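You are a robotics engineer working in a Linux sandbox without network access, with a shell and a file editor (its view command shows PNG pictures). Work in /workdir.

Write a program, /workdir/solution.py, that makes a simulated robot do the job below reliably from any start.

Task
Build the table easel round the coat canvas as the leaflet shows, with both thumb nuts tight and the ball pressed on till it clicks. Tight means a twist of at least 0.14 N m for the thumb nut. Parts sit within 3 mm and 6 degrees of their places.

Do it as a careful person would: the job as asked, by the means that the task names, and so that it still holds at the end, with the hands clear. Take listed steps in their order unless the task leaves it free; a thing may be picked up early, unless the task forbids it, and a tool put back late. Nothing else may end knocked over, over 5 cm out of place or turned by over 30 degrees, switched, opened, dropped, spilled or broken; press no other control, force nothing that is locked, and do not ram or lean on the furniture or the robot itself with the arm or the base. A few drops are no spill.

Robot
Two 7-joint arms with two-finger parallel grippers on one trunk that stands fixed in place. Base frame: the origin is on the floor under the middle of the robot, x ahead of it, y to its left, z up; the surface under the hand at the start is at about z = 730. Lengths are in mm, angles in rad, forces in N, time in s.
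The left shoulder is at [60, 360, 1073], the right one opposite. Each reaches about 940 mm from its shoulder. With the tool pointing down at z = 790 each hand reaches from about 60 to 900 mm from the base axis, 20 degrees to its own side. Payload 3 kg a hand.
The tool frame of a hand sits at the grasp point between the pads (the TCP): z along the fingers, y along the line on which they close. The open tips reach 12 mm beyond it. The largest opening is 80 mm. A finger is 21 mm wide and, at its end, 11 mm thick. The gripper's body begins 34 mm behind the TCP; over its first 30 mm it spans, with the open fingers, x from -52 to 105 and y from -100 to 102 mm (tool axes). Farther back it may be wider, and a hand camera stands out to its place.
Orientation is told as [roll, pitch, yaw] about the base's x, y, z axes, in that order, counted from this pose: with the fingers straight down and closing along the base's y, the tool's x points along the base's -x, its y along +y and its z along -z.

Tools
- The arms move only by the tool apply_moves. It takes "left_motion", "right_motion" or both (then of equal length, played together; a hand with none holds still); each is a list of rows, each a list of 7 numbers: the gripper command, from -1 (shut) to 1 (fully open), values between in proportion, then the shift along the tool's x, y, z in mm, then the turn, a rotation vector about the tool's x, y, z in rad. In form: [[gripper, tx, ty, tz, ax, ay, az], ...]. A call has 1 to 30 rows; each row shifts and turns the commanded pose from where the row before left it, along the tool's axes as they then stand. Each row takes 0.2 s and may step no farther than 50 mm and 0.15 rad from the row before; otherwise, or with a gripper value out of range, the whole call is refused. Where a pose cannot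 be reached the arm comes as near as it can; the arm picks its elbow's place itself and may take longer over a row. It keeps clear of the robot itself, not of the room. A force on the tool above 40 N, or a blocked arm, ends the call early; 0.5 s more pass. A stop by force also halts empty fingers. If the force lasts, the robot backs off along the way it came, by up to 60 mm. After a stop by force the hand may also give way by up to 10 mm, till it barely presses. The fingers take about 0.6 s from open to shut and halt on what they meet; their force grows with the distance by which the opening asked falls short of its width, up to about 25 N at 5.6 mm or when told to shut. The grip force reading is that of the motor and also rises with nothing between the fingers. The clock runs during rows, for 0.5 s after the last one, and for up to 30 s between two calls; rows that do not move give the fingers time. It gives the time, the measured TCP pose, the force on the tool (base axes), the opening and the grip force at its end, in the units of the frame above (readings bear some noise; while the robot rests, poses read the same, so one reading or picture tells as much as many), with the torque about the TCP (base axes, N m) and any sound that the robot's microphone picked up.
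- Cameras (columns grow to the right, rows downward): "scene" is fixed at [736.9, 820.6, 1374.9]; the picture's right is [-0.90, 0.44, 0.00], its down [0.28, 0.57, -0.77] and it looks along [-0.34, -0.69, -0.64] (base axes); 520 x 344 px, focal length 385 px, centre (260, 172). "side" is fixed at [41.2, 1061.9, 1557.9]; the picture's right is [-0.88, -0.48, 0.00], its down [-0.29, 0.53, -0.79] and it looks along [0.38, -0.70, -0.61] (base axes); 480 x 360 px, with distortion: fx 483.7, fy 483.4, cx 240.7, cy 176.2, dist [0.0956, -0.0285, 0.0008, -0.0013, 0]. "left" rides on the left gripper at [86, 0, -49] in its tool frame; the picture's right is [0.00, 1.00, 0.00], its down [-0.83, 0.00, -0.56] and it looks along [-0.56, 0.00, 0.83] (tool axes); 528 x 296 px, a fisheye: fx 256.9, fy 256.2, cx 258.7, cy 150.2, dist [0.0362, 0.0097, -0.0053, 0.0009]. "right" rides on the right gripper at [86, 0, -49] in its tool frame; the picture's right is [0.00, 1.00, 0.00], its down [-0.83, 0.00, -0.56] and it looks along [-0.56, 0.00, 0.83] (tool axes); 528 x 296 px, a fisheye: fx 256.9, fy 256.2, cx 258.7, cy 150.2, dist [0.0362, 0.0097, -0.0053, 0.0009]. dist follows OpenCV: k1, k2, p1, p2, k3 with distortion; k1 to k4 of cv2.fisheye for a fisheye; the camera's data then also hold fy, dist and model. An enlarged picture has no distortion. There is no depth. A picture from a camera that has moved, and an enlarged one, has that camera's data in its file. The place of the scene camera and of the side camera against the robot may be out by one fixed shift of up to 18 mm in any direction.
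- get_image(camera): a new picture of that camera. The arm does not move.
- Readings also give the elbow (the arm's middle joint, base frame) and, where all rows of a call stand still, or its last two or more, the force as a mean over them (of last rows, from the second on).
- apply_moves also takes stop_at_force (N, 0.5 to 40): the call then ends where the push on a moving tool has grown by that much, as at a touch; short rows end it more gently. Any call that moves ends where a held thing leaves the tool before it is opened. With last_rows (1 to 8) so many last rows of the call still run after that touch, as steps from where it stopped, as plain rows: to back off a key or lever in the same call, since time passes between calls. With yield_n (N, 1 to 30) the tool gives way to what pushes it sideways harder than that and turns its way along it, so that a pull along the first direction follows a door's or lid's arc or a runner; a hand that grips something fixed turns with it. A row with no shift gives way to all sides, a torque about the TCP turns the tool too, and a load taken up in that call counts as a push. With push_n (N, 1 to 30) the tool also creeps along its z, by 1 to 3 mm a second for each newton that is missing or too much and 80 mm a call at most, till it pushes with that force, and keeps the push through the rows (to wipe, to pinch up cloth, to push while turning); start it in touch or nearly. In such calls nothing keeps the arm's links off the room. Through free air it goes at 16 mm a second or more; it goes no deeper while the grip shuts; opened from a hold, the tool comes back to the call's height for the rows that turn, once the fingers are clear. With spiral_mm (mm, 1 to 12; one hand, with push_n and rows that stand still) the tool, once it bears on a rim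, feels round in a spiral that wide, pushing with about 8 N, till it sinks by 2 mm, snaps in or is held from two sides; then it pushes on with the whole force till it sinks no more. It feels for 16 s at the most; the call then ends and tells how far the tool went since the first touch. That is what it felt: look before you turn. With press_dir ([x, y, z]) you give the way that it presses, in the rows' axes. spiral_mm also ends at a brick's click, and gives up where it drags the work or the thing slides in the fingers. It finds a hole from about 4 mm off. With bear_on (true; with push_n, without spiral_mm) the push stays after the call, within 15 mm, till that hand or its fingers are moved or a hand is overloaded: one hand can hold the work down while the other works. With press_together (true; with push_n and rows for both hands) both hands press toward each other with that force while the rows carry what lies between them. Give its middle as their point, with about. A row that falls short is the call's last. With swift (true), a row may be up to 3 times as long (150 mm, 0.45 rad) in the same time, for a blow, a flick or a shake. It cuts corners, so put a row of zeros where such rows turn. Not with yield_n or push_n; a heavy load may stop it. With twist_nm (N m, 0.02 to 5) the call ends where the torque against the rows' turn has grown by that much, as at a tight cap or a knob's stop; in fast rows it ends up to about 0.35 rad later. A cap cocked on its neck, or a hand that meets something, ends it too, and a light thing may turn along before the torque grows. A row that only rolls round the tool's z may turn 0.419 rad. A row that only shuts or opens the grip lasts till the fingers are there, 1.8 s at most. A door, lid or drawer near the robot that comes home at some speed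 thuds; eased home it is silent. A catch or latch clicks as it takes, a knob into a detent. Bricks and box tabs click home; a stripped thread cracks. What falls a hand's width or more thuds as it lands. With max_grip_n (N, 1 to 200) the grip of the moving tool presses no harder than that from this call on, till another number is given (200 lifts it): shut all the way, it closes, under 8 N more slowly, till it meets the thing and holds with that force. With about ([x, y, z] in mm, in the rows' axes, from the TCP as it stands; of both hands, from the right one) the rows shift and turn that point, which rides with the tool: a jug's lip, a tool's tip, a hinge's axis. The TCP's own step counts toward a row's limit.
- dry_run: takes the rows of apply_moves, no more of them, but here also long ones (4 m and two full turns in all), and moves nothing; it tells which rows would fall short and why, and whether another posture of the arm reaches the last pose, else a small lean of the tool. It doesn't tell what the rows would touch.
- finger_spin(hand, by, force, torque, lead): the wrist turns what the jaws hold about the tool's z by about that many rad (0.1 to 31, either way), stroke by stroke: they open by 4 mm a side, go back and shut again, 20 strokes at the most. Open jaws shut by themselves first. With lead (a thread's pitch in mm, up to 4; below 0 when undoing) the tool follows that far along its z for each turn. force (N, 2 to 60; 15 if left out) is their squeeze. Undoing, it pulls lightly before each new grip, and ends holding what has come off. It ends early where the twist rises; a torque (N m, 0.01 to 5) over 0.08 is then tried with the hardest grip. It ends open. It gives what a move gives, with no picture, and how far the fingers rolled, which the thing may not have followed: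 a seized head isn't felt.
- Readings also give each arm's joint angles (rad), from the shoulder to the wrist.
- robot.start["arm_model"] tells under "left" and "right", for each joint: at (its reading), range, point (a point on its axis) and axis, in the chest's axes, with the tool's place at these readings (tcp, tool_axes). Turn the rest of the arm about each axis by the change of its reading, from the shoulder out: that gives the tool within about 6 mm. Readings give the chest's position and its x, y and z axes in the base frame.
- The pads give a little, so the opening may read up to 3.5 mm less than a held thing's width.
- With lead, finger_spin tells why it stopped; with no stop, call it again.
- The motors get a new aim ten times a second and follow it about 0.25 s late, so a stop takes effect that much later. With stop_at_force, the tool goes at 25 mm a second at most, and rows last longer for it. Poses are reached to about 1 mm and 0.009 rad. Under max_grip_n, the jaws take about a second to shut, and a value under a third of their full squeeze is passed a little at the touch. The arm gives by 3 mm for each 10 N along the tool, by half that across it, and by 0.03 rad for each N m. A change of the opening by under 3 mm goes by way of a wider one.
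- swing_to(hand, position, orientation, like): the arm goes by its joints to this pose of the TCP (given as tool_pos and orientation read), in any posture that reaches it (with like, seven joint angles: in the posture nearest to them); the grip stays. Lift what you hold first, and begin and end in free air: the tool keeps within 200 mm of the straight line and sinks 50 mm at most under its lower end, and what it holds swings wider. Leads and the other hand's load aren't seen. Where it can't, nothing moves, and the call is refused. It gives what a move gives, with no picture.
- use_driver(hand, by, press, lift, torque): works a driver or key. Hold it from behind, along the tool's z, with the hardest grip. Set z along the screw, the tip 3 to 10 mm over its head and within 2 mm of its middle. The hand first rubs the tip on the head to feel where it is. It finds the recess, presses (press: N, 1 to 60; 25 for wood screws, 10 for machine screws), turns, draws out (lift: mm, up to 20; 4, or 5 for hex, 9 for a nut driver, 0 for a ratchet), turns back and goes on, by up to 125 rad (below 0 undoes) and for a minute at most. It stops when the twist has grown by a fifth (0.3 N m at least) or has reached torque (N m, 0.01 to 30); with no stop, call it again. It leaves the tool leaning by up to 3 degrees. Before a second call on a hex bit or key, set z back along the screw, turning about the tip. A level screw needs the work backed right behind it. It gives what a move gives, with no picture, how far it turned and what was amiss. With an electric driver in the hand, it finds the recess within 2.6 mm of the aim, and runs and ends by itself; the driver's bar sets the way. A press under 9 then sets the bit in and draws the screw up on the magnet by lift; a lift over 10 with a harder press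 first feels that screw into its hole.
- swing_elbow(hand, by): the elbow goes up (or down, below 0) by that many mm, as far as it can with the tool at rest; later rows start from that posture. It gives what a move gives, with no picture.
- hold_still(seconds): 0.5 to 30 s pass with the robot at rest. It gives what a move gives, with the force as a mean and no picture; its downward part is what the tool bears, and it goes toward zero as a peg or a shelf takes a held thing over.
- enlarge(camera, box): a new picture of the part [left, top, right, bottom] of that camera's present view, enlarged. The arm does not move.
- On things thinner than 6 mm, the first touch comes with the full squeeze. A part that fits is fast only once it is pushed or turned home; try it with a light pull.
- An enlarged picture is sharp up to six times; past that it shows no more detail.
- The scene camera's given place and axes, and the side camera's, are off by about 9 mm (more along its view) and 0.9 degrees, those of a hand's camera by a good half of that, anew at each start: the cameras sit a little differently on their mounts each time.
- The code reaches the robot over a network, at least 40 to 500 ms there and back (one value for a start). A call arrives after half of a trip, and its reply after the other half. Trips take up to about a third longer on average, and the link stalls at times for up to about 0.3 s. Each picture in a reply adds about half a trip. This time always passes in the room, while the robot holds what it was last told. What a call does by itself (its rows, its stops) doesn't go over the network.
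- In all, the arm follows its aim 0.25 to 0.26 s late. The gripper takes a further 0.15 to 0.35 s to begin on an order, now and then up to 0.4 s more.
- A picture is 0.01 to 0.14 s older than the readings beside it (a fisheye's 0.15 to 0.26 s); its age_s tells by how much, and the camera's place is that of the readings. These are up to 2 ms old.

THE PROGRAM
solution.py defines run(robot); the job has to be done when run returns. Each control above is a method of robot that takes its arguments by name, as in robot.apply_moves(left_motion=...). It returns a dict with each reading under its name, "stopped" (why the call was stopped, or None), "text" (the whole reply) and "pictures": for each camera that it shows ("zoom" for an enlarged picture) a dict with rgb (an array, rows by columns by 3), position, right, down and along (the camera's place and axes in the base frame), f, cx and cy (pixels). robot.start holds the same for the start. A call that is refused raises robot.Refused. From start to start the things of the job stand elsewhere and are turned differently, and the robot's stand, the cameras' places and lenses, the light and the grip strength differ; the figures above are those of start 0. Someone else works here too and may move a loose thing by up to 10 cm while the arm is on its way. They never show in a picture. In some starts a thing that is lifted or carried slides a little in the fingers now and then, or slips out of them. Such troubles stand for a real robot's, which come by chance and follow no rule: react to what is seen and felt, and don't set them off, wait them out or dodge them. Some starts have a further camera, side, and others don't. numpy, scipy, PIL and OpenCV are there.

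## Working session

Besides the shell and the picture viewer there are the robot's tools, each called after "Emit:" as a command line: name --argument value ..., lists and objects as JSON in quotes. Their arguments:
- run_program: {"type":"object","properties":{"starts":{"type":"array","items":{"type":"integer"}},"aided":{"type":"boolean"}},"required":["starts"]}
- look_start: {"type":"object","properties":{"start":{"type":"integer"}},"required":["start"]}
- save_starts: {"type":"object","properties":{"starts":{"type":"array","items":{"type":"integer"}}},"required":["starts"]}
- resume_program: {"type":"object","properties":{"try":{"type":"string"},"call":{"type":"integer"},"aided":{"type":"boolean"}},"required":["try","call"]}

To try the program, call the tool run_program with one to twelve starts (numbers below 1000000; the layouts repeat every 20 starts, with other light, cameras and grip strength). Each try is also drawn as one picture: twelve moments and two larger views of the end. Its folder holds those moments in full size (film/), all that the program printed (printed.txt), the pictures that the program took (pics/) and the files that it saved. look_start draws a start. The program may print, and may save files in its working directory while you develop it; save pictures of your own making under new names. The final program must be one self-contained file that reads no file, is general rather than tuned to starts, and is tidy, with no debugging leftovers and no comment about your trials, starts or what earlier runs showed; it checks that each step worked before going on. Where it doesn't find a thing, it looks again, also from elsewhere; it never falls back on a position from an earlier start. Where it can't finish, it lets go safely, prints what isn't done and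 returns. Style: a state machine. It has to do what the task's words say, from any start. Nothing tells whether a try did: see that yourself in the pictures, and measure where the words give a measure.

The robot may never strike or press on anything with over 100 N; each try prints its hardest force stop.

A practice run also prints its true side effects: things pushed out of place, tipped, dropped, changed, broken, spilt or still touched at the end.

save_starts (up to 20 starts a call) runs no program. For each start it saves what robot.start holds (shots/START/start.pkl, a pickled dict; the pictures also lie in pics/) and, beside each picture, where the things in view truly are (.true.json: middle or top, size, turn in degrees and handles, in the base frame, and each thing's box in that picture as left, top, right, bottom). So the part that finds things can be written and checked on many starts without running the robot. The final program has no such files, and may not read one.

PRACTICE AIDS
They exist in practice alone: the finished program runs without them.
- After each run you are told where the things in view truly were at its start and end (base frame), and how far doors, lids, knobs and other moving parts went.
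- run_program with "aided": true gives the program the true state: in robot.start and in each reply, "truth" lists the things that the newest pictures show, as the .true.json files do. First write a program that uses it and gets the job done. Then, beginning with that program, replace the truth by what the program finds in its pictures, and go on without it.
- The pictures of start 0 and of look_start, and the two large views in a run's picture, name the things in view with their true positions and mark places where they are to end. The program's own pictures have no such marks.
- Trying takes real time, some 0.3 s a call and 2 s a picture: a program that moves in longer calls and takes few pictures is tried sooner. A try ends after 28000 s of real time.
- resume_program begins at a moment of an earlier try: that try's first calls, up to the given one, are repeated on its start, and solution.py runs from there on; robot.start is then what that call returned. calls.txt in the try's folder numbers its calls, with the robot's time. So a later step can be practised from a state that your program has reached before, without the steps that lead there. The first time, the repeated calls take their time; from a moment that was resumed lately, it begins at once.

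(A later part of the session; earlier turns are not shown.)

```bash
cd /workdir && sed -n 860,1400p solution.py
```

```text
                  + 6 * np.maximum(0, 0.95 - q[:, 3]) ** 2 + 40 * np.maximum(0, 0.75 - q[:, 3]) ** 2
                  + 2 * np.maximum(0, 0.35 - q[:, 5]) ** 2)
        return q, np.where(size < 2e-3, strain, np.inf)

    def pieces(self, q):
        """The arm up to the hand as rods: their ends and radii."""
        T, points, _ = self.forward(q)
        shoulder, bend, elbow, wrist, last = points[0, [1, 2, 3, 4, 6]]
        back = T[0, :3, 2]
        return [(shoulder, bend, 75), (elbow, wrist, 62), (wrist, last - 112 * back, 52),
                (last - 112 * back, last - 45 * back, 47)]

    def links(self, q):
        """Balls that cover those rods: middles and radii."""
        pieces = list(zip(self.pieces(q), (5, 10, 4, 4)))
        return (np.vstack([np.linspace(a, b, n) for (a, b, _), n in pieces]),
                np.concatenate([np.full(n, r) for (_, _, r), n in pieces]))


class Arm:
    """One arm with its gripper and camera."""

    def __init__(self, rig, side):
        self.rig, self.side = rig, side
        self.outward = Y if side == 'left' else -Y
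        self.chain = Chain(rig.start['arm_model'][side],
                           frame(rig.start['chest position'], np.array(rig.start['chest axes']).T))
        self.camera = Camera()
        self.held, self.grasp = None, None    # the part in the fingers, and the tool's pose in its axes
        self.width = 0.0                      # of the part, where it is held
        self.snags = []                       # tool poses that have led to trouble in the present step
        self.read(rig.start)
        self.aim = self.pose                  # the commanded pose
        self.grip = 1.0

    def read(self, reply):
        R = Rotation.from_euler('xyz', reply[self.side + '_orientation']).as_matrix() @ TOOL_DOWN
        self.pose = frame(reply[self.side + '_tool_pos'], R)
        self.q = np.array(reply[self.side + '_joint angles'])
        self.force, self.moment = np.array(reply[self.side + '_ft_force']), np.array(reply[self.side + '_moment'])
        self.opening = reply[self.side + '_opening']
        if self.held:
            self.held.pose = self.pose @ inv(self.grasp)

    def rows(self, poses, pace):
        rows, last = [], self.aim
        for pose in poses:
            distance, angle = gap(last, pose)
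            n, first = int(np.ceil(max(distance / pace, angle / min(0.008 * pace, 0.14), 1e-6))), last
            for i in range(n):
                following = between(first, pose, (i + 1) / n)
                step, last = inv(last) @ following, following
                rows.append([self.grip, *map(float, step[:3, 3]), *map(float, rotvec(step))])
        return rows

    def send(self, rows, **options):
        """Play rows, and keep track of the commanded pose."""
        reply = self.rig.call('apply_moves', **{self.side + '_motion': rows}, **options)
        start, stopped = self.aim, reply['stopped']
        for row in rows:
            self.aim = self.aim @ frame(row[1:4], rot(row[4:]))
        if stopped and "row's line" in stopped:
            line, gone = (np.r_[T[:3, 3], 200 * rotvec(T)] for T in (inv(start) @ self.aim, inv(start) @ self.pose))
            self.aim = between(start, self.aim, gone @ line / (line @ line + 1e-9))
        elif stopped:
            self.aim = self.pose
        self.check_hold()
        return reply

    def follow(self, poses, pace, **options):
        """Play poses one after the other; gives why the arm stopped early, or None."""
        rows = self.rows(poses, pace)
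        for i in range(0, len(rows), 30):
            stopped = self.send(rows[i:i + 30], **options)['stopped']
            if stopped:
                return stopped
        return None

    def move(self, *poses, pace=8.0):
        """Go along straight lines through free air."""
        stopped = self.follow(poses, pace)
        distance, angle = gap(self.pose, self.aim)
        if stopped:
            self.aim = self.pose
            raise Trouble(f'the {self.side} arm was stopped: {stopped}')
        if distance > 8 or angle > 0.05:
            self.aim = self.pose
            raise Refusal(f'the {self.side} arm fell short')

    def feel(self, pose, force, pace=5.0):
        """Go slowly and straight to a pose; tells whether a push of that force ended it first."""
        return bool(self.follow([pose], pace, stop_at_force=force))

    def trim(self):
        """Take some of the miss of a free move for a lasting one, which the next moves make up for."""
        self.aim = between(self.aim, self.pose, 0.35)

    def swing(self, pose, posture):
        """Go through free air by the joints, so that the elbow ends where it is meant to."""
        angles = Rotation.from_matrix(pose[:3, :3] @ TOOL_DOWN).as_euler('xyz')
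        reply = self.rig.call('swing_to', hand=self.side, position=pose[:3, 3].tolist(),
                              orientation=angles.tolist(), like=posture.tolist())
        self.aim = pose
        if reply['stopped'] or gap(self.pose, pose)[0] > 6:
            self.aim = self.pose
            self.check_hold()
            raise Trouble(f'the {self.side} arm was stopped: {reply["stopped"]}')
        self.check_hold()

    def ease(self, pose):
        """Make a very small move by the joints, which ends truer than one by rows."""
        try:
            self.swing(pose, self.q)
        except Refusal:
            self.move(pose, pace=2)

    def check_hold(self):
        if self.held and self.opening < max(self.width - 7, 1):
            kind, self.held = self.held.kind, None
            raise Trouble(f'the {kind} slipped out of the fingers')

    def set_opening(self, width, **options):
        self.grip = float(np.clip(width / 40 - 1, -1, 1))
        self.send([[self.grip, 0, 0, 0, 0, 0, 0]], **options)

    def outline(self):
        """The hand and the arm, as they screen the other hand's camera."""
        rods, ball = Shape(), unit([v for v in itertools.product((-1, 0, 1), repeat=3) if any(v)])
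        for a, b, radius in self.chain.pieces(self.q):
            rods.solid(np.vstack([a + radius * ball, b + radius * ball]))
        return [(hand_shape(round(self.opening)), self.pose), (rods.done(300.0), np.eye(4))]

    def picture(self, point, size):
        """An enlarged picture of about size mm round a point."""
        self.rig.come_to_rest()
        focal, centre, frame_size = LENS
        q = apply(inv(self.pose @ MOUNT @ self.camera.offset), point)
        off = max(np.hypot(q[0], q[1]), 1e-6)
        angle = np.arctan2(off, q[2])
        middle = centre + focal * angle * (1 + 0.036 * angle ** 2) * q[:2] / off
        half = float(np.clip(focal * np.arctan(size / 2 / np.linalg.norm(q)), 30, 147))
        middle = np.clip(middle, half, frame_size - half)
        box = [int(v) for v in (*(middle - half), *(middle + half))]
        picture = self.rig.robot.enlarge(camera=self.side, box=box)['pictures']['zoom']
        view = View(picture, self.camera)
        self.pose = view.given @ inv(MOUNT)
        if self.held:
            self.held.pose = self.pose @ inv(self.grasp)
        view.screens = [(finger_shape(round(self.opening)), self.pose), *self.rig.other(self).outline()]
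        return view


class Rig:
    """Both arms, kept up to date with each reply of the robot."""

    def __init__(self, robot):
        self.robot, self.start = robot, robot.start
        self.arms = [Arm(self, side) for side in SIDES]
        self.resting = True
        self.clicked = False                  # a click has been heard since this was last cleared

    def other(self, arm):
        return self.arms[arm is self.arms[0]]

    def call(self, tool, **arguments):
        try:
            reply = getattr(self.robot, tool)(**arguments)
        except self.robot.Refused as refusal:
            raise Refusal(f'{tool} was refused: {refusal}') from None
        for arm in self.arms:
            arm.read(reply)
        self.resting = tool == 'hold_still'
        self.clicked |= any(line.startswith('heard') and ('click' in line or 'snap' in line)
                            for line in reply['text'].splitlines())
        return reply

    def come_to_rest(self):
        """Pictures are older than their readings, so the arms must have stood for a moment."""
        if not self.resting:
            self.call('hold_still', seconds=0.6)


# ---------------------------------------------------------------------------
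# What stands where, and how an arm gets about between it
# ---------------------------------------------------------------------------

TABLE_HEIGHT = 730.0
FAR = 40.0                 # clearances are not told apart beyond this
ALOOF = 80.0               # the further room that an arm is left for fine work
AMPLE, TIGHT = (30, 65), (14, 45)      # room for an arm on its way: from things, and over the table
HAND_BALLS = [(0, -60, -75), (0, 60, -75), (70, 0, -70), (0, 0, -25)]
POST = np.array([(-160.0, 0, z) for z in range(760, 1600, 40)])        # the robot's own, between the arms
POST_RADIUS, COLUMN_RADIUS = 95.0, 80.0                                # a column is what an arm stands on


class Thing:
    """Something in the room, with its best known pose."""

    def __init__(self, kind, pose):
        self.kind, self.pose = kind, pose
        self.built_in = kind in ('mat', 'room', 'leaflet', 'box', 'bump')

    @property
    def shape(self):
        return SHAPES[self.kind]

    @property
    def centre(self):
        return apply(self.pose, self.shape.centre)


class World:
    """The table with all that has been found on it. If deck is the box, it is its top that counts as the floor."""

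    def __init__(self, things=(), mat=None, deck=None):
        self.things, self.mat, self.deck = list(things), mat, deck

    def without(self, *things):
        return World([thing for thing in self.things if thing not in things], self.mat)

    def on_mat(self, points):
        return (np.abs(apply(inv(self.mat.pose), points)[..., :2]) <= MAT_HALF).all(-1)

    def floor(self, points):
        """The height of what is under the points."""
        points = np.asarray(points, float)
        if self.deck:
            return np.full(points.shape[:-1], self.deck.pose[2, 3] + DECK)
        if not self.mat:
            return np.full(points.shape[:-1], TABLE_HEIGHT + MAT_THICKNESS)
        return self.mat.pose[2, 3] - MAT_THICKNESS * ~self.on_mat(points)

    def lift(self, shape, pose):
        """How high a thing is over the floor."""
        points = apply(pose, shape.cloud)
        return (points[:, 2] - self.floor(points)).min()

    def on_deck(self, thing):
        """Whether a loose thing lies on top of the box."""
        return not thing.built_in and self.lift(thing.shape, thing.pose) > DECK - 6

    def stood(self, pose):
        """The nearest pose that is upright, with its origin on the mat or the table."""
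        return shifted(level(pose), (self.floor(pose[:3, 3]) - pose[2, 3]) * Z)

    def inset(self, points):
        """How far the points are within the table's edges."""
        local = apply(inv(self.mat.pose), points)[..., :2]
        return np.minimum(local - TABLE[0], TABLE[1] - local).min(-1)

    def on_table(self, points):
        return self.inset(points) > 2

    def add(self, kind, pose):
        self.things.append(Thing(kind, pose))
        return self.things[-1]

    def forget(self, *kinds):
        self.things = [thing for thing in self.things if thing.kind not in kinds]

    def mark_bump(self, arm):
        """Take note that there is something just beyond one of a hand's fingertips."""
        for side in (-1, 1):
            self.add('bump', arm.pose @ frame((0, side * (arm.opening / 2 + 5.5), FINGER_TIP)))

    def loose(self):
        return [thing for thing in self.things if not thing.built_in]

    def solids(self, *but):
        return [(thing.shape, thing.pose) for thing in self.things if thing not in but]

    def standing(self):
        return [thing for thing in self.things if thing.kind not in ('mat', 'room', 'bump')]

    def screens(self, *but):
        """The solids that hide or explain parts of a picture."""
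        return [(SHAPES['fittings'] if thing is self.deck else thing.shape, thing.pose)
                for thing in self.standing() if thing not in but]


class Space:
    """What one arm has to keep clear of: the things, the robot's body and the other arm.

    The other arm's links are left a wide berth, as the robot demands, and so is its hand at any poses ahead of it:
    close by, its moves are less true.
    """

    def __init__(self, world, arm, but=(), ahead=(), alone=False, around=None):
        self.world, self.arm = world, arm
        other = arm.rig.other(arm)
        solids = world.solids(arm.held, *but)
        balls = [(POST, np.full(len(POST), POST_RADIUS))]
        if not alone:
            solids += [(hand_shape(round(other.opening)), pose) for pose in (other.pose, *ahead)]
            postures = [other.q, *(other.chain.solve(np.array(ahead), other.q)[0] if ahead else ())]
            theirs = [*map(other.chain.links, postures), *[(apply(T, HAND_BALLS), np.full(4, 50.0)) for T in ahead]]
            balls += [(middles, radii + ALOOF) for middles, radii in theirs]
        self.balls, self.radii = map(np.concatenate, zip(*balls))
        columns = [each.chain.points[0] - drop * Z for each in arm.rig.arms for drop in range(0, 330, 40)]
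        self.for_hand = np.vstack([self.balls, columns]), np.r_[self.radii, np.full(len(columns), COLUMN_RADIUS)]
        self.cloud = np.vstack([np.zeros((1, 3))] + [apply(T, shape.cloud) for shape, T in solids])
        self.tree = cKDTree(self.cloud, balanced_tree=False)
        if around:
            self.cloud = self.cloud[np.linalg.norm(self.cloud - around[0], axis=1) < around[1]]

    def height(self, poses, opening):
        """How far the hand's lowest point is over the table, for one pose or many."""
        corners = box_corners(*hand_boxes(round(opening))).reshape(-1, 3)
        corners = corners @ np.swapaxes(poses[..., :3, :3], -1, -2) + poses[..., None, :3, 3]
        return (corners[..., 2] - self.world.floor(corners)).min(-1)

    def hand(self, pose, opening, far=FAR):
        """The hand's distance from all but the table."""
        boxes, back = hand_boxes(round(opening)), inv(pose)
        x, y, z = near = (back[:3, :3] @ self.cloud.T + back[:3, 3:]).astype(np.float32)
        slab = (np.abs(x) < 44 + far) & (np.abs(y) < 102 + far) | (np.abs(x - 29) < 81 + far) & (np.abs(y) < 18 + far)
        fingers = (np.abs(x) < FINGER_HALF + far) & (np.abs(y) < opening / 2 + 25 + far) & (z < FINGER_TIP + far)
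        near = near[:, (z > -152 - far) & (slab & (z < far - 35) | fingers)]
        balls, radii = apply(back, self.for_hand[0]), self.for_hand[1]
        close = np.linalg.norm(balls + 70 * Z, axis=1) < radii + 140 + far
        distances = box_distance(np.vstack([balls[close], near.T]), *boxes)
        distances[:close.sum()] -= radii[close]
        return distances.min(initial=far)

    def load(self, shape, pose):
        """A carried part's distance from other things, and its height over the table."""
        points = apply(pose, shape.cloud[::1 + len(shape.cloud) // 250])
        distance = min(self.tree.query(points, distance_upper_bound=FAR)[0].min(), FAR)
        return distance, (points[:, 2] - self.world.floor(points)).min()

    def links(self, q, arm):
        """An arm's distance from everything."""
        balls, radii = arm.chain.links(q)
        apart = np.linalg.norm(balls[:, None] - self.balls, axis=2) - radii[:, None] - self.radii
        return min((self.tree.query(balls, distance_upper_bound=120)[0] - radii).min(), apart.min(), FAR,
                   (balls[:, 2] - radii - self.world.floor(balls)).min())

    def room(self, pose, q):
        """Distance from things and height over the table, of the arm as it is loaded now."""
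        arm = self.arm
        room = np.array([min(self.hand(pose, arm.opening), self.links(q, arm)), self.height(pose, arm.opening)])
        if arm.held:
            room = np.minimum(room, self.load(arm.held.shape, pose @ inv(arm.grasp)))
        return room


def joint_path(arm, postures):
    """Tool poses and postures, close together, along straight moves of the joints."""
    chain, steps = arm.chain, [postures[0]]
    for a, b in zip(postures, postures[1:]):
        probe = chain.forward(np.linspace(a, b, 9))[0]
        size = max(max(d / 38, angle / 0.125) for d, angle in map(gap, probe, probe[1:]))
        steps += list(np.linspace(a, b, int(8 * size) + 2)[1:])
    return chain.forward(np.array(steps))[0], steps


def legs(arm, a, b):
    """Postures from a on to b, between which the tool's way is nearly straight."""
    points = arm.chain.forward(np.linspace(a, b, 9))[0][:, :3, 3]
    bulge = np.linalg.norm(points - np.linspace(points[0], points[-1], 9), axis=1).max()
    if bulge < 110 and points[:, 2].min() > points[[0, -1], 2].min() - 25 and np.abs(b - a).max() < 1.9:
        return [b]
    return legs(arm, a, (a + b) / 2) + legs(arm, (a + b) / 2, b)


def straightened(arm, a, b, halvings=2):
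    """Postures from a on to b, by which the tool keeps close to the straight line as far as the arm allows."""
    first, middle, last = arm.chain.forward(np.linspace(a, b, 3))[0]
    bulge = (middle - (first + last) / 2)[:3, 3]
    if halvings and np.linalg.norm(bulge) > 25:
        (posture,), (strain,) = arm.chain.solve(shifted(middle, -bulge), (a + b) / 2)
        if strain < 4 and np.abs(posture - (a + b) / 2).max() < 0.8:
            return straightened(arm, a, posture, halvings - 1) + straightened(arm, posture, b, halvings - 1)
    return [b]


def hazard(world, arm, postures):
    """The cost of carrying a part along a way: it is best kept short, low and well over the table."""
    points = apply(inv(arm.grasp), arm.held.shape.centre)
    points = np.array([apply(pose, points) for pose in joint_path(arm, postures)[0]])
    heights = points[:, 2] - TABLE_HEIGHT
    costs = 0.15 + heights / 1000 + np.exp(-np.maximum(world.inset(points), -30) / (50 + 0.25 * heights))
    return np.linalg.norm(np.diff(points, axis=0), axis=1) @ (costs[1:] + costs[:-1]) / 2


def safest_first(world, arm, ways):
    """The ways to carry a part and their straightened forms, each with the room to ask for, the best first."""
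    ways = ways + [way[:1] + [q for a, b in zip(way, way[1:]) for q in straightened(arm, a, b)] for way in ways]
    costs = [hazard(world, arm, way) + 4 * len(way) for way in ways]
    tries = [(weight * cost, way, room) for weight, room in ((1, AMPLE), (1.5, TIGHT))
             for cost, way in zip(costs, ways)]
    return [(way, room) for _, way, room in sorted(tries, key=lambda entry: entry[0])]


def routes(arm, goal):
    """Lists of poses to go by on the way to goal, the plainest first."""
    start, shoulder = arm.pose, arm.chain.points[1]
    yield []

    def raised(pose, height, inward=0.0):
        offset = inward * unit((shoulder - pose[:3, 3]) * (1, 1, 0))
        return shifted(pose, offset + max(height - pose[2, 3], 0) * Z)

    low, high = sorted((start[2, 3], goal[2, 3]))
    heights = sorted({high, high + 50, *(h for h in (900, 980, 1060, 1130, 1200) if h > high + 80)})
    for height in heights:
        for first, second in ((0, 0), (90, 90), (200, 200)) + ((0, 90), (0, 200)) * bool(arm.held):
            yield [raised(start, height, first), raised(goal, height, second)]
    for height, back in itertools.product(heights[1:], (60, 130)):
        out, into = start @ frame(-back * Z), goal @ frame(-back * Z)
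        yield [out, raised(out, height, back), raised(into, height, back), into]
    rest = rest_pose(arm)
    for lift in (0, 60, 140):
        yield [shifted(start, lift * Z), rest, shifted(goal, lift * Z)]


def rest_pose(arm):
    return frame((340, 0, TABLE_HEIGHT + 420) + 450 * arm.outward, TOOL_DOWN)


def grow_way(arm, first, last, clear):
    """A clear way between two postures, from two trees of moves that grow toward each other; or None."""
    rng, chain = np.random.default_rng(len(arm.snags)), arm.chain
    ends = chain.forward(np.array([first, last]))[0]
    poses = [shifted(between(*ends, rng.uniform()), rng.normal((-50, 0, 130), 120))
             @ turn(rng.normal(0, (0.25, 0.25, 0.7))) for _ in range(250)]
    samples, strains = chain.solve(np.array(poses))
    trees = [[[first]], [[last]]]                      # each holds the ways from its root

    def reach(tree, target):
        way = min(tree, key=lambda way: np.linalg.norm((way[-1] - target) * (2, 2, 1.5, 1.5, 0.7, 0.7, 0.5)))
        poses, steps = joint_path(arm, [way[-1], target])
        passed = list(itertools.takewhile(lambda step: clear(*step), zip(poses[1:], steps[1:])))
        if passed:
            tree.append([*way, passed[-1][1]])
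        return tree[-1] if passed else way

    for i, sample in enumerate(samples[strains < 3]):
        one = reach(trees[i % 2], sample)
        other = reach(trees[1 - i % 2], one[-1])
        if np.allclose(one[-1], other[-1]):
            return (one + other[-2::-1])[::1 if i % 2 == 0 else -1]
    return None


def plan_travel(world, arm, goal, like=None, hard=False):
    """The postures to go by on a clear way to goal, or None. If hard, a winding way will do."""
    space = Space(world, arm)
    (last,), (strain,) = arm.chain.solve(goal, like)
    if np.isinf(strain):
        return None
    ends = [(pose, space.room(pose, q)) for pose, q in ((arm.pose, arm.q), (goal, last))]

    def clear(pose, q, wanted=TIGHT):
        for end, room in ends:
            wanted = np.minimum(wanted, room - 2 + 0.2 * max(gap(end, pose)[0] - 20, 0))
        return (space.room(pose, q) >= wanted).all()

    def open_way(postures, wanted=TIGHT):
        poses, steps = joint_path(arm, postures)
        return all(clear(poses[i], steps[i], wanted) for i in np.argsort(np.arange(len(poses)) % 4, kind='stable'))

    def plain_ways():
        for route in routes(arm, goal):
            starts = [arm.q if 2 * i < len(route) else last for i in range(len(route))]
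            postures, strains = arm.chain.solve(np.array(route), np.array(starts)) if route else ((), [0])
            if max(strains) < strain + 3:
                yield [arm.q, *postures, last]

    if arm.held:
        tries = safest_first(world, arm, list(plain_ways()))
    else:
        tries = ((way, wanted) for wanted in (AMPLE, TIGHT) for way in plain_ways())
    way = next((way for way, wanted in tries if open_way(way, wanted)), None)
    if not way and hard:
        way = grow_way(arm, arm.q, last, clear)
        for i in reversed(range(1, len(way or ()) - 1)):
            if open_way([way[i - 1], way[i + 1]]):
                del way[i]
    return way and [q for a, b in zip(way, way[1:]) for q in legs(arm, a, b)]


def take_leg(arm, pose, posture, halvings=2):
    """Go by the joints to a posture; a leg that the robot refuses is taken in halves."""
    try:
        arm.swing(pose, posture)
    except Refusal:
        if halvings:
            middle = (arm.q + posture) / 2
            take_leg(arm, arm.chain.forward(middle)[0][0], middle, halvings - 1)
            take_leg(arm, pose, posture, halvings - 1)
        elif np.abs(posture - arm.q).max() < 0.5:
            arm.move(*joint_path(arm, [arm.q, posture])[0][1:-1], pose, pace=12)
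        else:
            raise


def travel(world, arm, goal, like=None, way=None):
    """Take the hand to a pose through free air, in a posture near to like if that is given."""
    distance, angle = gap(arm.pose, goal)
    if distance < 2 and angle < 0.015:
        return
    way = way or plan_travel(world, arm, goal, like, hard=True)
    if not way:
        raise Trouble(f'the {arm.side} arm finds no clear way')
    for posture in way[:-1]:
        if np.abs(posture - arm.q).max() > 0.05:
            take_leg(arm, arm.chain.forward(posture)[0][0], posture)
    take_leg(arm, goal, way[-1])


def try_travel(world, arm, goal, like=None):
    """Tells whether there was a plain way to a pose, and the robot took it."""
    way = plan_travel(world, arm, goal, like)
    try:
        if way:
            travel(world, arm, goal, way=way)
    except Refusal:
        return False
    return bool(way)


def park(world, arm):
    travel(world, arm, rest_pose(arm))


@functools.lru_cache(maxsize=None)
def view_stations(elevations):
    """Camera poses at unit distance that look at the origin."""
    stations = []
    for elevation, azimuth, roll in itertools.product(elevations, range(0, 360, 24), (-35, 0, 35)):
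        a, e = azimuth * DEG, elevation * DEG
        along = np.array([np.cos(a) * np.cos(e), np.sin(a) * np.cos(e), -np.sin(e)])
        aside = np.clip((elevation - 56) * 0.4, -5, 12) * DEG
        stations.append(tool_frame(-along, along, Z) @ turn(roll * DEG * Z) @ turn(-aside * X))
    return np.array(stations)


def go_and_see(world, arm, points, distance, dislike, but=(), ahead=(), elevations=(84, 68, 54, 41, 29)):
    """Take the hand's camera to where it sees the points well; tells whether it got there.
```

```bash
cd /workdir && sed -n 1400,1900p solution.py
```

```text
    dislike gives a cost for each direction from the points to the camera.
    """
    middle, stations = points.mean(0), view_stations(elevations)
    space, screens = Space(world, arm, ahead=ahead), [*world.solids(*but), *arm.rig.other(arm).outline()]
    good = []
    for stretch in (1.0, 1.4, 1.9, 2.5):
        if len(good) > 3 and 1.2 * (stretch - 1) > sorted(good, key=lambda entry: entry[0])[1][0] - 0.2:
            break
        cameras = stations.copy()
        cameras[:, :3, 3] = middle + distance * stretch * stations[:, :3, 3]
        poses = cameras @ inv(MOUNT @ arm.camera.offset)
        postures, strains = arm.chain.solve(poses)
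        costs = strains + dislike(stations[:, :3, 3]) + 1.2 * (stretch - 1) + 0.12 * np.abs(postures - arm.q).max(1)
        for i in np.argsort(costs):
            if np.isinf(costs[i]) or (len(good) > 5 and costs[i] > sorted(cost for cost, _ in good)[3]):
                break
            if (space.room(poses[i], postures[i]) > (28, 55)).all():
                good.append((costs[i] + 6 * screened(cameras[i, :3, 3], points, screens).mean(), poses[i]))
    return any(try_travel(world, arm, pose) for _, pose in sorted(good, key=lambda entry: entry[0])[:10])


# ---------------------------------------------------------------------------
# Finding things: by colour and outline first, then by their edges
# ---------------------------------------------------------------------------

MATERIAL = {'box': 'walnut', 'upright': 'beech', 'ledge': 'beech', 'rail': 'beech', 'mast': 'beech',
            'drawer': 'beech', 'clamp': 'walnut', 'ball': 'walnut', 'peg': 'brass', 'nut': 'brass',
            'pot': 'blue', 'brush': 'red'}
# Hue range (degrees in the plane of log red/green and log green/blue) and least saturation.
HUES = {'beech': (28, 78, 0.09), 'walnut': (2, 52, 0.10), 'brass': (60, 135, 0.17), 'blue': (195, 275, 0.13),
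        'red': (-25, 60, 0.15)}
MAT_TINT = np.array([-0.30, 0.03, -0.78])      # the mat against the table: two hues and brightness
# The directions, in its own axes, that may point up when a part lies about.
RESTS = {'box': [Z], 'upright': [Y], 'ledge': [Z, -Z, X, -X], 'rail': [Z, -Z, X], 'mast': [X, Y],
         'drawer': [Z, -Z, Y, -Y], 'clamp': [Z - 0.14 * X, 0.15 * X - Z, X, -X, Y, -Y],
         'ball': [Z, -Z, X, X + Z, X - Z], 'peg': [Z, -Z, X], 'nut': [Z, -Z, X, X + Z],
         'pot': [Z, -Z, X, 2 * Z + X], 'brush': [Z]}
ROUND = {'peg': Z, 'nut': Z, 'ball': Z, 'pot': Z, 'brush': Y}


def ramp(values, low, high):
    return np.clip((values - low) / (high - low), 0, 1)


def tints(view):
    log = np.log(cv2.GaussianBlur(view.rgb.astype(np.float32), (0, 0), 0.8) + 6)
    return np.dstack([log[..., 0] - log[..., 1], log[..., 1] - log[..., 2], log.mean(2)])


def pixel_grid(view, step=1):
    return np.dstack(np.meshgrid(*[np.arange(0, n, step) for n in view.size])).astype(float)


def paint(view, mask, shape, pose, corner=(0, 0)):
    """Mark a shape's outline in a mask whose first pixel is the view's pixel `corner`."""
    for vertices in shape.solids:
        world = apply(pose, vertices)
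        if ((world - view.eye) @ view.pose[:3, 2] > 2).any():
            pixels = np.clip(view.project(world) - corner, -2e4, 2e4)
            cv2.fillConvexPoly(mask, cv2.convexHull(np.round(8 * pixels).astype(np.int32)), 1, shift=3)
    return mask


class Colours:
    """How much each pixel of a view looks like each material, where it may show a loose part."""

    def __init__(self, world, view, known):
        self.view = view
        ground = view.at_height(pixel_grid(view, 4), world.mat.pose[2, 3] - MAT_THICKNESS)
        table = world.on_table(ground) & ((ground - view.eye) @ view.pose[:3, 2] > 0)
        self.free = cv2.resize(table.astype(np.uint8), tuple(view.size), interpolation=cv2.INTER_NEAREST)
        for shape, pose in (*view.screens, *known, *([(world.deck.shape, world.deck.pose)] if world.deck else ())):
            self.set_aside(shape, pose)
        tint = tints(view)
        on_mat = world.on_mat(ground)
        glare = view.rgb[..., 0] > 250
        whites = (tint[::4, ::4] - on_mat[..., None] * MAT_TINT)[(self.free > glare)[::4, ::4]]
        white = np.median(whites, 0) if len(whites) > 50 else np.array([0.15, 0.12, 5.1])
        for width in (0.15, 0.08, 0.05, 0.05):
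            weight = np.exp(-0.5 * (((whites - white) / (width, width, 0.5)) ** 2).sum(1))
            white = (weight @ whites + 1e-3 * white) / (weight.sum() + 1e-3)
        tint -= white
        hue, depth = np.arctan2(tint[..., 1], tint[..., 0]) / DEG, np.hypot(tint[..., 0], tint[..., 1])
        self.like = {}                     # from 0 to 255
        for material, (low, high, least) in HUES.items():
            off = np.abs(hue - (low + high) / 2)
            likely = ramp(np.minimum(off, np.abs(360 - off)) - (high - low) / 2, 6, -6) * ramp(depth / least, 0.6, 1.4)
            if material == 'walnut':
                likely *= ramp(tint[..., 2], 0.0, -0.25)
            self.like[material] = (255 * likely).astype(np.uint8)
        # Glare hides the hue. Beech is then what is yellowish or lies on the mat; white on the table tells nothing.
        on_mat = cv2.resize(cv2.erode(on_mat.astype(np.uint8), None), tuple(view.size), interpolation=cv2.INTER_NEAREST)
        pale = glare & ((tint[..., 1] > 0.07) | (on_mat > 0))
        self.like['beech'][pale] = 255
        self.free[(view.rgb[..., 1] > 250) & ~pale] = 0
        if world.deck:
            self.keep_to_deck(world.deck, known, tint)

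    def keep_to_deck(self, box, known, tint):
        """Count the top of the box alone, and there only what differs from its wood."""
        self.free = paint(self.view, np.zeros_like(self.free), SHAPES['deck'], box.pose)
        for shape, pose in (*self.view.screens, *known):
            if apply(pose, shape.vertices)[:, 2].max() > box.pose[2, 3] + DECK:
                self.set_aside(shape, pose)
        if self.free.any():
            change = tint - np.median(tint[self.free > 0], 0)
            unlike = ramp(np.hypot(change[..., 0], change[..., 1]) + 0.4 * np.maximum(change[..., 2], 0), 0.15, 0.3)
            self.like = {material: (like * unlike).astype(np.uint8) for material, like in self.like.items()}

    def set_aside(self, shape, pose):
        taken = paint(self.view, np.zeros_like(self.free), shape, pose)
        self.free &= 1 - cv2.dilate(taken, np.ones((5, 5), np.uint8))

    def cover(self, kind, pose):
        """Area and colour share (mm^2) within a part's outline, and in a band round it."""
        view, shape = self.view, SHAPES[kind]
        scale = view.scale(apply(pose, shape.centre))
        band, pixels = int(max(3, 4 * scale)), view.project(apply(pose, shape.vertices))
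        low = np.clip(pixels.min(0) - band - 2, 0, view.size).astype(int)
        high = np.clip(pixels.max(0) + band + 3, 0, view.size).astype(int)
        if (high <= low).any():
            return np.zeros(4)
        window = np.s_[low[1]:high[1], low[0]:high[0]]
        free, likely = self.free[window] > 0, self.like[MATERIAL[kind]][window] / 255
        if kind in ('drawer', 'box'):
            likely = np.maximum(likely, self.like['brass'][window] / 255)
        outside = 1 - paint(view, np.zeros(free.shape, np.uint8), shape, pose, low)
        away = cv2.distanceTransform(outside, cv2.DIST_L2, 3)
        inside, round_it = free & (away == 0), free & (away > 1.1) & (away <= band + 1)
        return np.array([inside.sum(), likely[inside].sum(), round_it.sum(), likely[round_it].sum()]) / scale ** 2


def colour_match(kind, pose, colours):
    """Near 1 where the part's colour fills its outline and ends there."""
    area, filled, band, spilt = sum(c.cover(kind, pose) for c in colours)
    return filled / (area + 30) - spilt / (band + 30)


def plan_view(colours, material, points):
    """How much the material shows at a sheet of points, over all views."""
    total, weights = 0, 0.05
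    for c in colours:
        pixels = c.view.project_sheet(points)
        steep = unit(c.view.eye - points[::4, ::4])[..., 2].astype(np.float32)
        weight = sample(c.free, pixels) * c.view.contains(pixels) * cv2.resize(steep ** 4, points.shape[1::-1])
        total, weights = total + weight * sample(c.like[material], pixels) / 255, weights + weight
    return (total / weights).astype(np.float32)


def grid_step(kind):
    return 4.0 if SHAPES[kind].radius > 45 else 2.5


@functools.lru_cache(maxsize=None)
def footprints(kind):
    """For each way a part can lie: its pose over its middle, that middle's height, and a template."""
    shape, step, found = SHAPES[kind], grid_step(kind), []
    middle = shape.cloud.mean(0)
    half = int((shape.radius + 14) / step)
    lifts = (0, 8) if kind in ('upright', 'mast', 'brush') else (0,)      # these may lie on rests
    for rest, (up, lift) in enumerate(itertools.product(RESTS[kind], lifts)):
        upright = kind in ROUND and abs(unit(up) @ ROUND[kind]) > 0.99
        for yaw in np.linspace(0, 2 * np.pi, 1 if upright else 36 if shape.radius > 45 else 12, endpoint=False):
            pose = frame(R=rot(yaw * Z) @ swing(up, Z)) @ frame(-middle)
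            mask = np.zeros((2 * half + 1,) * 2, np.uint8)
            for vertices in shape.solids:
                corners = np.round(8 * (apply(pose, vertices)[:, 1::-1] / step + half)).astype(np.int32)
                cv2.fillConvexPoly(mask, cv2.convexHull(corners), 1, shift=3)
            band = cv2.dilate(mask, np.ones((3, 3), np.uint8), iterations=int(8 / step)) - mask
            template = (mask / mask.sum() - band / band.sum()).astype(np.float32)
            found.append((rest, pose, lift - apply(pose, shape.vertices)[:, 2].min(), template))
    return found


def guesses(world, kind, colours, middle, half, places):
    """Likely poses of a part within a rectangle, in lists that share one place."""
    axes = [np.arange(m - h, m + h, grid_step(kind)) for m, h in zip(middle, half)]
    ground = np.dstack([*np.meshgrid(*axes, indexing='ij'), np.zeros((len(axes[0]), len(axes[1])))])
    ground[..., 2] = cv2.dilate(world.floor(ground), np.ones((5, 5), np.uint8))
    sheets, peaks = {}, []
    for rest, pose, height, template in footprints(kind):
        lift = 4 * round(height / 4)
        if lift not in sheets:
            sheets[lift] = plan_view(colours, MATERIAL[kind], ground + lift * Z)
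        scores = cv2.matchTemplate(np.pad(sheets[lift], len(template) // 2), template, cv2.TM_CCORR)
        for _ in range(places):
            i, j = np.unravel_index(scores.argmax(), scores.shape)
            peaks.append((scores[i, j], rest, shifted(pose, ground[i, j] + height * Z)))
            scores[max(i - 7, 0):i + 8, max(j - 7, 0):j + 8] = -1
    found, shape = [], SHAPES[kind]
    for score, rest, pose in sorted(peaks, key=lambda peak: -peak[0]):
        here = apply(pose, shape.centre)
        place = next((p for p in found if np.linalg.norm((p[0] - here)[:2]) < max(18, 0.4 * shape.radius)), None)
        if not place and len(found) < places and score > 0.25:
            found.append((here, score, [(rest, pose)]))
        elif place and score > 0.65 * place[1]:
            alike = [other for r, other in place[2] if r == rest]
            if len(alike) < 4 and all(gap(other, pose)[1] > 1.0 for other in alike):
                place[2].append((rest, pose))
    return [[pose for _, pose in poses] for _, _, poses in found]


def best_views(views, point, count):
    """The views that show a point largest."""
    seen = [view for view in views if view.contains(view.project(point), 10) and not view.hidden(point[None])[0]]
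    return sorted(seen, key=lambda view: -view.scale(point))[:count]


def turn_ball(pose, views):
    """The ball turned about its middle till its hole is where the views show a dark spot in a ring, if they do."""
    middle, count = apply(pose, BALL_MIDDLE * Z), 2000
    heights, spins, round_it = np.linspace(-1, 1, count), 2.39996 * np.arange(count), np.arange(8) * np.pi / 4
    outs = np.column_stack([*(np.sqrt(1 - heights ** 2) * (np.cos(spins), np.sin(spins))), heights])
    across = unit(np.cross(outs, (0.6, 0.8, 0.01)))
    ring = np.cos(round_it)[:, None] * across[:, None] + np.sin(round_it)[:, None] * np.cross(outs, across)[:, None]
    mouths, scores = middle + BALL_MIDDLE * outs, np.zeros(count)
    for view in views:
        hole, collar = (sample(tints(view)[..., 2], view.project(mouths[:, None] + r * ring)) for r in (2.2, 5.6))
        facing = outs @ unit(view.eye - middle) > 0.35
        seen = facing & view.contains(view.project(mouths)) & ~view.hidden(mouths + outs)
        scores += seen * (collar.min(1) - hole.max(1))
    if scores.max() < 0.5:
        return pose
    return nudge(pose, middle, np.r_[0, 0, 0, rotvec(swing(-pose[:3, 2], outs[scores.argmax()]))])


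def turn_drawer(pose, views):
    """The drawer turned end for end, if the views show the brass of its knob at the other end."""
    shape, middle = SHAPES['drawer'], frame(TRAY_MIDDLE)
    ends, brass = [pose, pose @ middle @ turn(np.pi * Z) @ inv(middle)], np.zeros(2)
    cap = np.array(list(itertools.product((-2.5, 0, 2.5), (-2.5, 0, 2.5), [8])))
    for view in views:
        yellow = tints(view)[..., 1]
        wood = np.median(sample(yellow, view.project(apply(pose @ middle, np.outer(np.arange(-50, 51, 10), X)))[None]))
        for i, end in enumerate(ends):
            points = apply(frame(apply(end, KNOB), swing(Z, view.eye - apply(end, KNOB))), cap)
            seen = view.contains(view.project(points), 3) & ~view.hidden(points, [(shape, end)])
            brass[i] += np.clip(sample(yellow, view.project(points)[None])[0] - wood - 0.2, -0.2, 0.5) @ seen
    return ends[brass.argmax()]


def right_way_round(kind, pose, views):
    """The pose after a look at the ball's hole or the drawer's knob, of which the outline tells little."""
    return {'ball': turn_ball, 'drawer': turn_drawer}[kind](pose, views) if kind in ('ball', 'drawer') else pose


def lookalikes(kind, pose, views):
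    """The pose, and others in which the part would show much the same outline."""
    shape = SHAPES[kind]
    if kind == 'ball':
        return [pose, turn_ball(pose, views)]
    middle = frame({'drawer': TRAY_MIDDLE, 'peg': PEG_HEAD}.get(kind, shape.cloud.mean(0)))
    turns = [np.pi * X] if kind in ROUND else [np.pi * X, np.pi * Y, np.pi * Z]
    turns += [np.pi / 2 * Z, -np.pi / 2 * Z] * (kind in ('clamp', 'upright'))
    poses = [pose] + [pose @ middle @ turn(vector) @ inv(middle) for vector in turns]
    length = np.eye(3)[np.ptp(shape.vertices, axis=0).argmax()]
    return poses + [pose @ frame(d * length) for d in (-6, 6) if shape.radius > 45]


def identify(world, kind, poses, colours, others):
    """Fit each guess of how a part lies; gives the best one's score and pose."""
    shape = SHAPES[kind]
    views = best_views([c.view for c in colours], apply(poses[0], shape.centre), 4)
    others = [(s, T) for s, T in others
              if any(screened(view.eye, apply(poses[0], shape.vertices), [(s, T)]).any() for view in views)]

    def rating(pose):
        share, count = agreement(shape, pose, views, others)
        lift = world.lift(shape, pose)
        return share + colour_match(kind, pose, colours) - 0.05 * max(-lift - 2, lift - 10, 0), share * count

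    def ranked(poses, reaches):
        poses = [fit(shape, pose, views, reaches, (6, 6, 5, 0.2, 0.2, 0.25), others) for pose in poses]
        scores, supports = np.array([rating(pose) for pose in poses]).T
        return [(scores[i] / 2, poses[i]) for i in np.argsort(-scores - 0.6 * supports / (supports.max() + 1))]

    poses = [pose for _, pose in ranked(poses, (6, 4, 3, 2, 1.5))]
    poses = [pose for _, pose in ranked(lookalikes(kind, poses[0], views) + poses[1:3], (3, 2, 1.5, 1))]
    return ranked([turn_drawer(pose, views) if kind == 'drawer' else pose for pose in poses[:2]], (1.5, 1, 0.7, 0.7))[0]


def find_parts(world, kinds, views, known, middle, half, hint=None):
    """Look for parts of the listed kinds within a rectangle; gives (kind, pose) of those found.

    known lists the solids that are accounted for; hint is a thing as it was last seen.
    Large parts are settled first.
    """
    known, found = list(known), []
    colours = [Colours(world, view, known) for view in views]
    for group in (('box',), ('drawer', 'ledge'), ('rail', 'upright'), ('mast', 'clamp', 'pot'),
                  ('brush',), ('nut', 'peg', 'ball')):
        wanted, rated = [kind for kind in kinds if kind in group], []
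        for kind in set(wanted):
            places = 1 + sum(MATERIAL[other] == MATERIAL[kind] for other in wanted)
            starts = guesses(world, kind, colours, middle, half, places)
            if hint and hint.kind == kind:
                starts = [[hint.pose, *poses] for poses in starts[:1]] + starts[1:] or [[hint.pose]]
            for poses in starts:
                rated.append((*identify(world, kind, poses, colours, known), kind))
        for score, pose, kind in sorted(rated, key=lambda entry: -entry[0]):
            if kind in wanted and score > 0.5 and colour_match(kind, pose, colours) > 0.35:
                wanted.remove(kind)
                found.append((kind, pose))
                known.append((SHAPES[kind], pose))
                for c in colours:
                    c.set_aside(SHAPES[kind], pose)
    return found


def lay_flat(world, kind, pose, views, others):
    """The nearest pose in which a part lies squarely on the table, if the pictures allow it; else its own."""
    shape, up = SHAPES[kind], pose[2, :3]
    rests = [*unit(RESTS[kind]), *np.eye(3), *-np.eye(3)]
    if kind in ROUND:
        rests = [ROUND[kind], -ROUND[kind], unit(up * (1 - ROUND[kind]))]
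    rest = max(rests, key=lambda rest: rest @ up)
    if rest @ up < (0.85 if kind == 'ball' else 0.97):
        return pose
    flat = nudge(pose, apply(pose, shape.centre), np.r_[0, 0, 0, rotvec(swing(pose[:3, :3] @ rest, Z))])
    lift = world.lift(shape, flat)
    flat = fit(shape, shifted(flat, -lift * (lift < 4) * Z), views, (1.5, 1, 0.7),
               (3, 3, 0.2 if lift < 4 else 2, 0.001, 0.001, 0.1), others)
    shares = [agreement(shape, T, views, others, 0.8)[0] for T in (flat, pose)]
    return flat if shares[0] > shares[1] - 0.04 else pose


def find_mat(views):
    """The pose of the one large green rectangle on the table, or None."""
    step = 6.0
    axes = np.arange(0, 1300, step), np.arange(-900, 900, step)
    ground = np.dstack([*np.meshgrid(*axes, indexing='ij'), np.full((len(axes[0]), len(axes[1])), TABLE_HEIGHT)])
    total, weights = 0, 0.01
    for view in views:
        pixels = view.project_sheet(ground)
        free = np.zeros(view.rgb.shape[:2], np.uint8)
        for shape, pose in view.screens:
            paint(view, free, shape, pose)
        weight = view.contains(pixels) * (1.0 - sample(free, pixels))
        tint = sample(tints(view), pixels)
        tint -= np.median(tint[weight > 0], 0)
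        total, weights = total + weight * ramp(tint[..., 0], -0.12, -0.24) * (tint[..., 2] < 0), weights + weight
    green, best = (total / weights).astype(np.float32), (0.3, None)
    square = np.dstack(np.meshgrid(*[np.arange(-72, 73) * step] * 2, indexing='ij'))
    for yaw in np.arange(-88, 90, 2) * DEG:
        out = (np.abs(square @ rot(yaw * Z)[:2, :2]) - MAT_HALF).max(2)
        inner, outer = (out < 0) & (out > -25), (out > 0) & (out < 25)
        scores = cv2.filter2D(green, -1, (inner / inner.sum() - outer / outer.sum()).astype(np.float32))
        if scores.max() > best[0]:
            place = ground[np.unravel_index(scores.argmax(), scores.shape)]
            best = scores.max(), frame(place + MAT_THICKNESS * Z, rot(yaw * Z))
    return best[1]


def face_points(x, *patches):
    """Points on an upright face, for patches given as (y values, z values)."""
    return np.array([(x, y, z) for ys, zs in patches for y in ys for z in zs], float)


# The dark and the blank places of the two printed things.
PRINTS = {
    'leaflet': (apply(PAGE, face_points(0, ((-148, -120, -92), (30, 55, 78)), ((142, 160, 178), (220,)),
                                        ((22, 40, 55), (32,)), ((40,), (55, 70)), ((-80,), (147,)))),
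                apply(PAGE, face_points(0, ((-170, -70), (30, 55, 78)), ((142, 160, 178), (197, 250)),
                                        ((0, 80), (32, 70)), ((-108, -52), (147,))))),
    'canvas': (face_points(-8, ((-16, 0, 16), (25, 45, 62)), ((-9, 9), (92, 104))),
               face_points(-8, ((-43, 43), (25, 50, 75, 130)), ((-28, 28), (135,))))}


def find_print(kind, views, around, reach, others=()):
    """The pose of a printed thing that stands within reach (x, y, yaw) of a pose, and its edges' score."""
    dark, blank = PRINTS[kind]
    signs = np.r_[np.full(len(dark), -1 / len(dark)), np.full(len(blank), 1 / len(blank))]
    shifts = np.array(list(itertools.product(*[np.arange(-r, r + 1, 6.0) for r in reach[:2]], [0])))
    lights = [cv2.GaussianBlur(tints(view)[..., 2], (0, 0), 2.0) for view in views]
    rated = []
    for yaw in np.arange(-reach[2], reach[2] + 1, 3) * DEG:
        points = apply(around, shifts[:, None] + np.vstack([dark, blank]) @ rot(yaw * Z).T)
        scores = 0
        for view, light in zip(views, lights):
            pixels = view.project_sheet(points)
            seen, values = view.contains(pixels), sample(light, pixels)
            mean = (values * seen).sum(1, keepdims=True) / (seen.sum(1, keepdims=True) + 1e-6)
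            scores = scores + (np.clip(values - mean, -0.4, 0.4) * seen) @ signs
        rated.append((scores.max(), around @ frame(shifts[scores.argmax()], rot(yaw * Z))))
    shape, fitted = SHAPES[kind], []
    poses = [pose for _, pose in sorted(rated, key=lambda entry: -entry[0])[:3]]
    tries = [(pose, (8, 6, 4, 3, 2, 1.5, 1)) for pose in poses]
    tries += [(pose, (3, 2, 1.5, 1)) for pose in scan(shape, poses[0], slides(poses[0], Z, 18, 0.25), views, others)]
    for pose, reaches in tries:
        pose = fit(shape, pose, views, reaches, (10, 10, 0.3, 0.002, 0.002, 0.1), others)
        fitted.append((agreement(shape, pose, views, others, 1.0)[0], pose))
    return max(fitted, key=lambda entry: entry[0])


def find_canvas(views, expected, least, others=()):
    """The pose of the canvas standing at or round the expected one, if that share of its edges is seen; or None."""
    share, pose = max((find_print('canvas', views, expected, reach, others) for reach in ((6, 6, 0), (126, 126, 45))),
                      key=lambda entry: entry[0])
    return pose if share > least else None


# ---------------------------------------------------------------------------
# Looking about with the hands' cameras
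# ---------------------------------------------------------------------------

LOOSE = ('upright', 'upright', 'peg', 'peg', 'ledge', 'rail', 'nut', 'nut', 'mast', 'clamp', 'ball',
         'drawer', 'pot', 'brush')
CANVAS_STAND = frame((130, -275, 0))                   # on the mat
# Where the cameras stand over the mat, for each hand.
STATIONS = (((-240, 170), (-10, 170), (-130, -40)), ((-240, -300), (-10, -310), (-130, -140)))
# The views that tell how a camera sits on its hand: azimuth, elevation, distance.
ROUND_THE_BOX = ((-60, 50, 270), (-75, 30, 180), (0, 30, 270), (0, 55, 160), (75, 30, 180), (60, 50, 270), (0, 84, 270))


def direction(azimuth, elevation):
    """From a thing toward a viewer; azimuth 0 is the robot's side of it (degrees)."""
    a, e = azimuth * DEG, elevation * DEG
    return np.array([-np.cos(a) * np.cos(e), np.sin(a) * np.cos(e), np.sin(e)])


def outline_points(thing):
    return apply(thing.pose, thing.shape.cloud[::1 + len(thing.shape.cloud) // 40])


class Scout:
    """Finds the things on the table and keeps their poses up to date."""

    def __init__(self, rig, world):
        self.rig, self.world = rig, world
        self.box = None
        self.sweeps = 0

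    def take_turn(self, arm):
        """Send the other arm out of the way."""
        park(self.world, self.rig.other(arm))
        return arm

    def nearer_arm(self, point):
        return min(self.rig.arms, key=lambda arm: np.linalg.norm(arm.chain.points[1] - point))

    def first_look(self):
        """Find the mat from high up."""
        world, views = self.world, []
        for arm in self.rig.arms:
            arm.move(shifted(arm.pose, 60 * Z), pace=20)
        for ahead, aside in ((400, 260), (500, 340), (300, 200)):
            for arm in self.rig.arms[::-1]:
                travel(world, arm, frame((ahead, 0, TABLE_HEIGHT + 500) + aside * arm.outward, TOOL_DOWN)
                       @ turn(0.1 * Y))
            for arm, y in itertools.product(self.rig.arms, (-260, 260)):
                views.append(arm.picture(arm.pose[:3, 3] * (1, 1, 0) + (220, y, TABLE_HEIGHT), 900))
            pose = find_mat(views)
            if pose is not None:
                world.mat = world.add('mat', pose)
                world.add('room', pose)
                return views
        raise Trouble('the work mat is not in sight')

    def sweep(self):
        """Pictures of the whole table, from other places each time."""
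        views, phase = [], 2.4 * self.sweeps
        stray = 70 * min(self.sweeps, 1) * np.array([np.cos(phase), np.sin(phase)])
        self.sweeps += 1
        for arm, stations in zip(self.rig.arms, STATIONS):
            self.take_turn(arm)
            for station in stations:
                pose = frame(apply(self.world.mat.pose, (*(station + stray), 400)) + 86 * X, TOOL_DOWN) @ turn(0.12 * Y)
                inward = unit((arm.chain.points[1] - pose[:3, 3]) * (1, 1, 0))
                choices = [shifted(pose, d * inward) for d in range(0, 400, 15)]
                pose = choices[np.argmin(np.maximum(arm.chain.solve(np.array(choices))[1], 1.0))]
                if try_travel(self.world, arm, pose):
                    views += [arm.picture(pose[:3, 3] + (50, y, -400), 470) for y in (-170, 170)]
        return views

    def by_camera(self, views):
        return [[view for view in views if view.camera is arm.camera] for arm in self.rig.arms]

    def line_up_cameras(self, views):
        """A first guess of how the cameras sit: each is shifted till both show the mat in one place."""
        poses = [find_mat(own) if own else None for own in self.by_camera(views)]
        if all(pose is not None for pose in poses):
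            mat = self.world.mat.pose = between(*poses, 0.5)
            for own, pose in zip(self.by_camera(views), poses):
                own[0].camera.offset = own[0].camera.offset @ frame((mat - pose)[:3, 3] @ own[0].pose[:3, :3])
                for view in own:
                    view.correct()

    def table_area(self):
        return apply(self.world.mat.pose, (70, -110, 0)), (300, 560)

    def find_prints(self, views):
        """Set out the room, the leaflet and the canvas anew round the mat; tells whether they were seen."""
        world, mat = self.world, self.world.mat.pose
        canvas = find_canvas(views, mat @ CANVAS_STAND, 0.5)
        if canvas is None:
            return False
        world.forget('room', 'leaflet', 'canvas')
        world.add('room', mat)
        world.add('leaflet', find_print('leaflet', views, mat @ frame((240, 0, -MAT_THICKNESS)), (72, 150, 21))[1])
        world.add('canvas', canvas)
```

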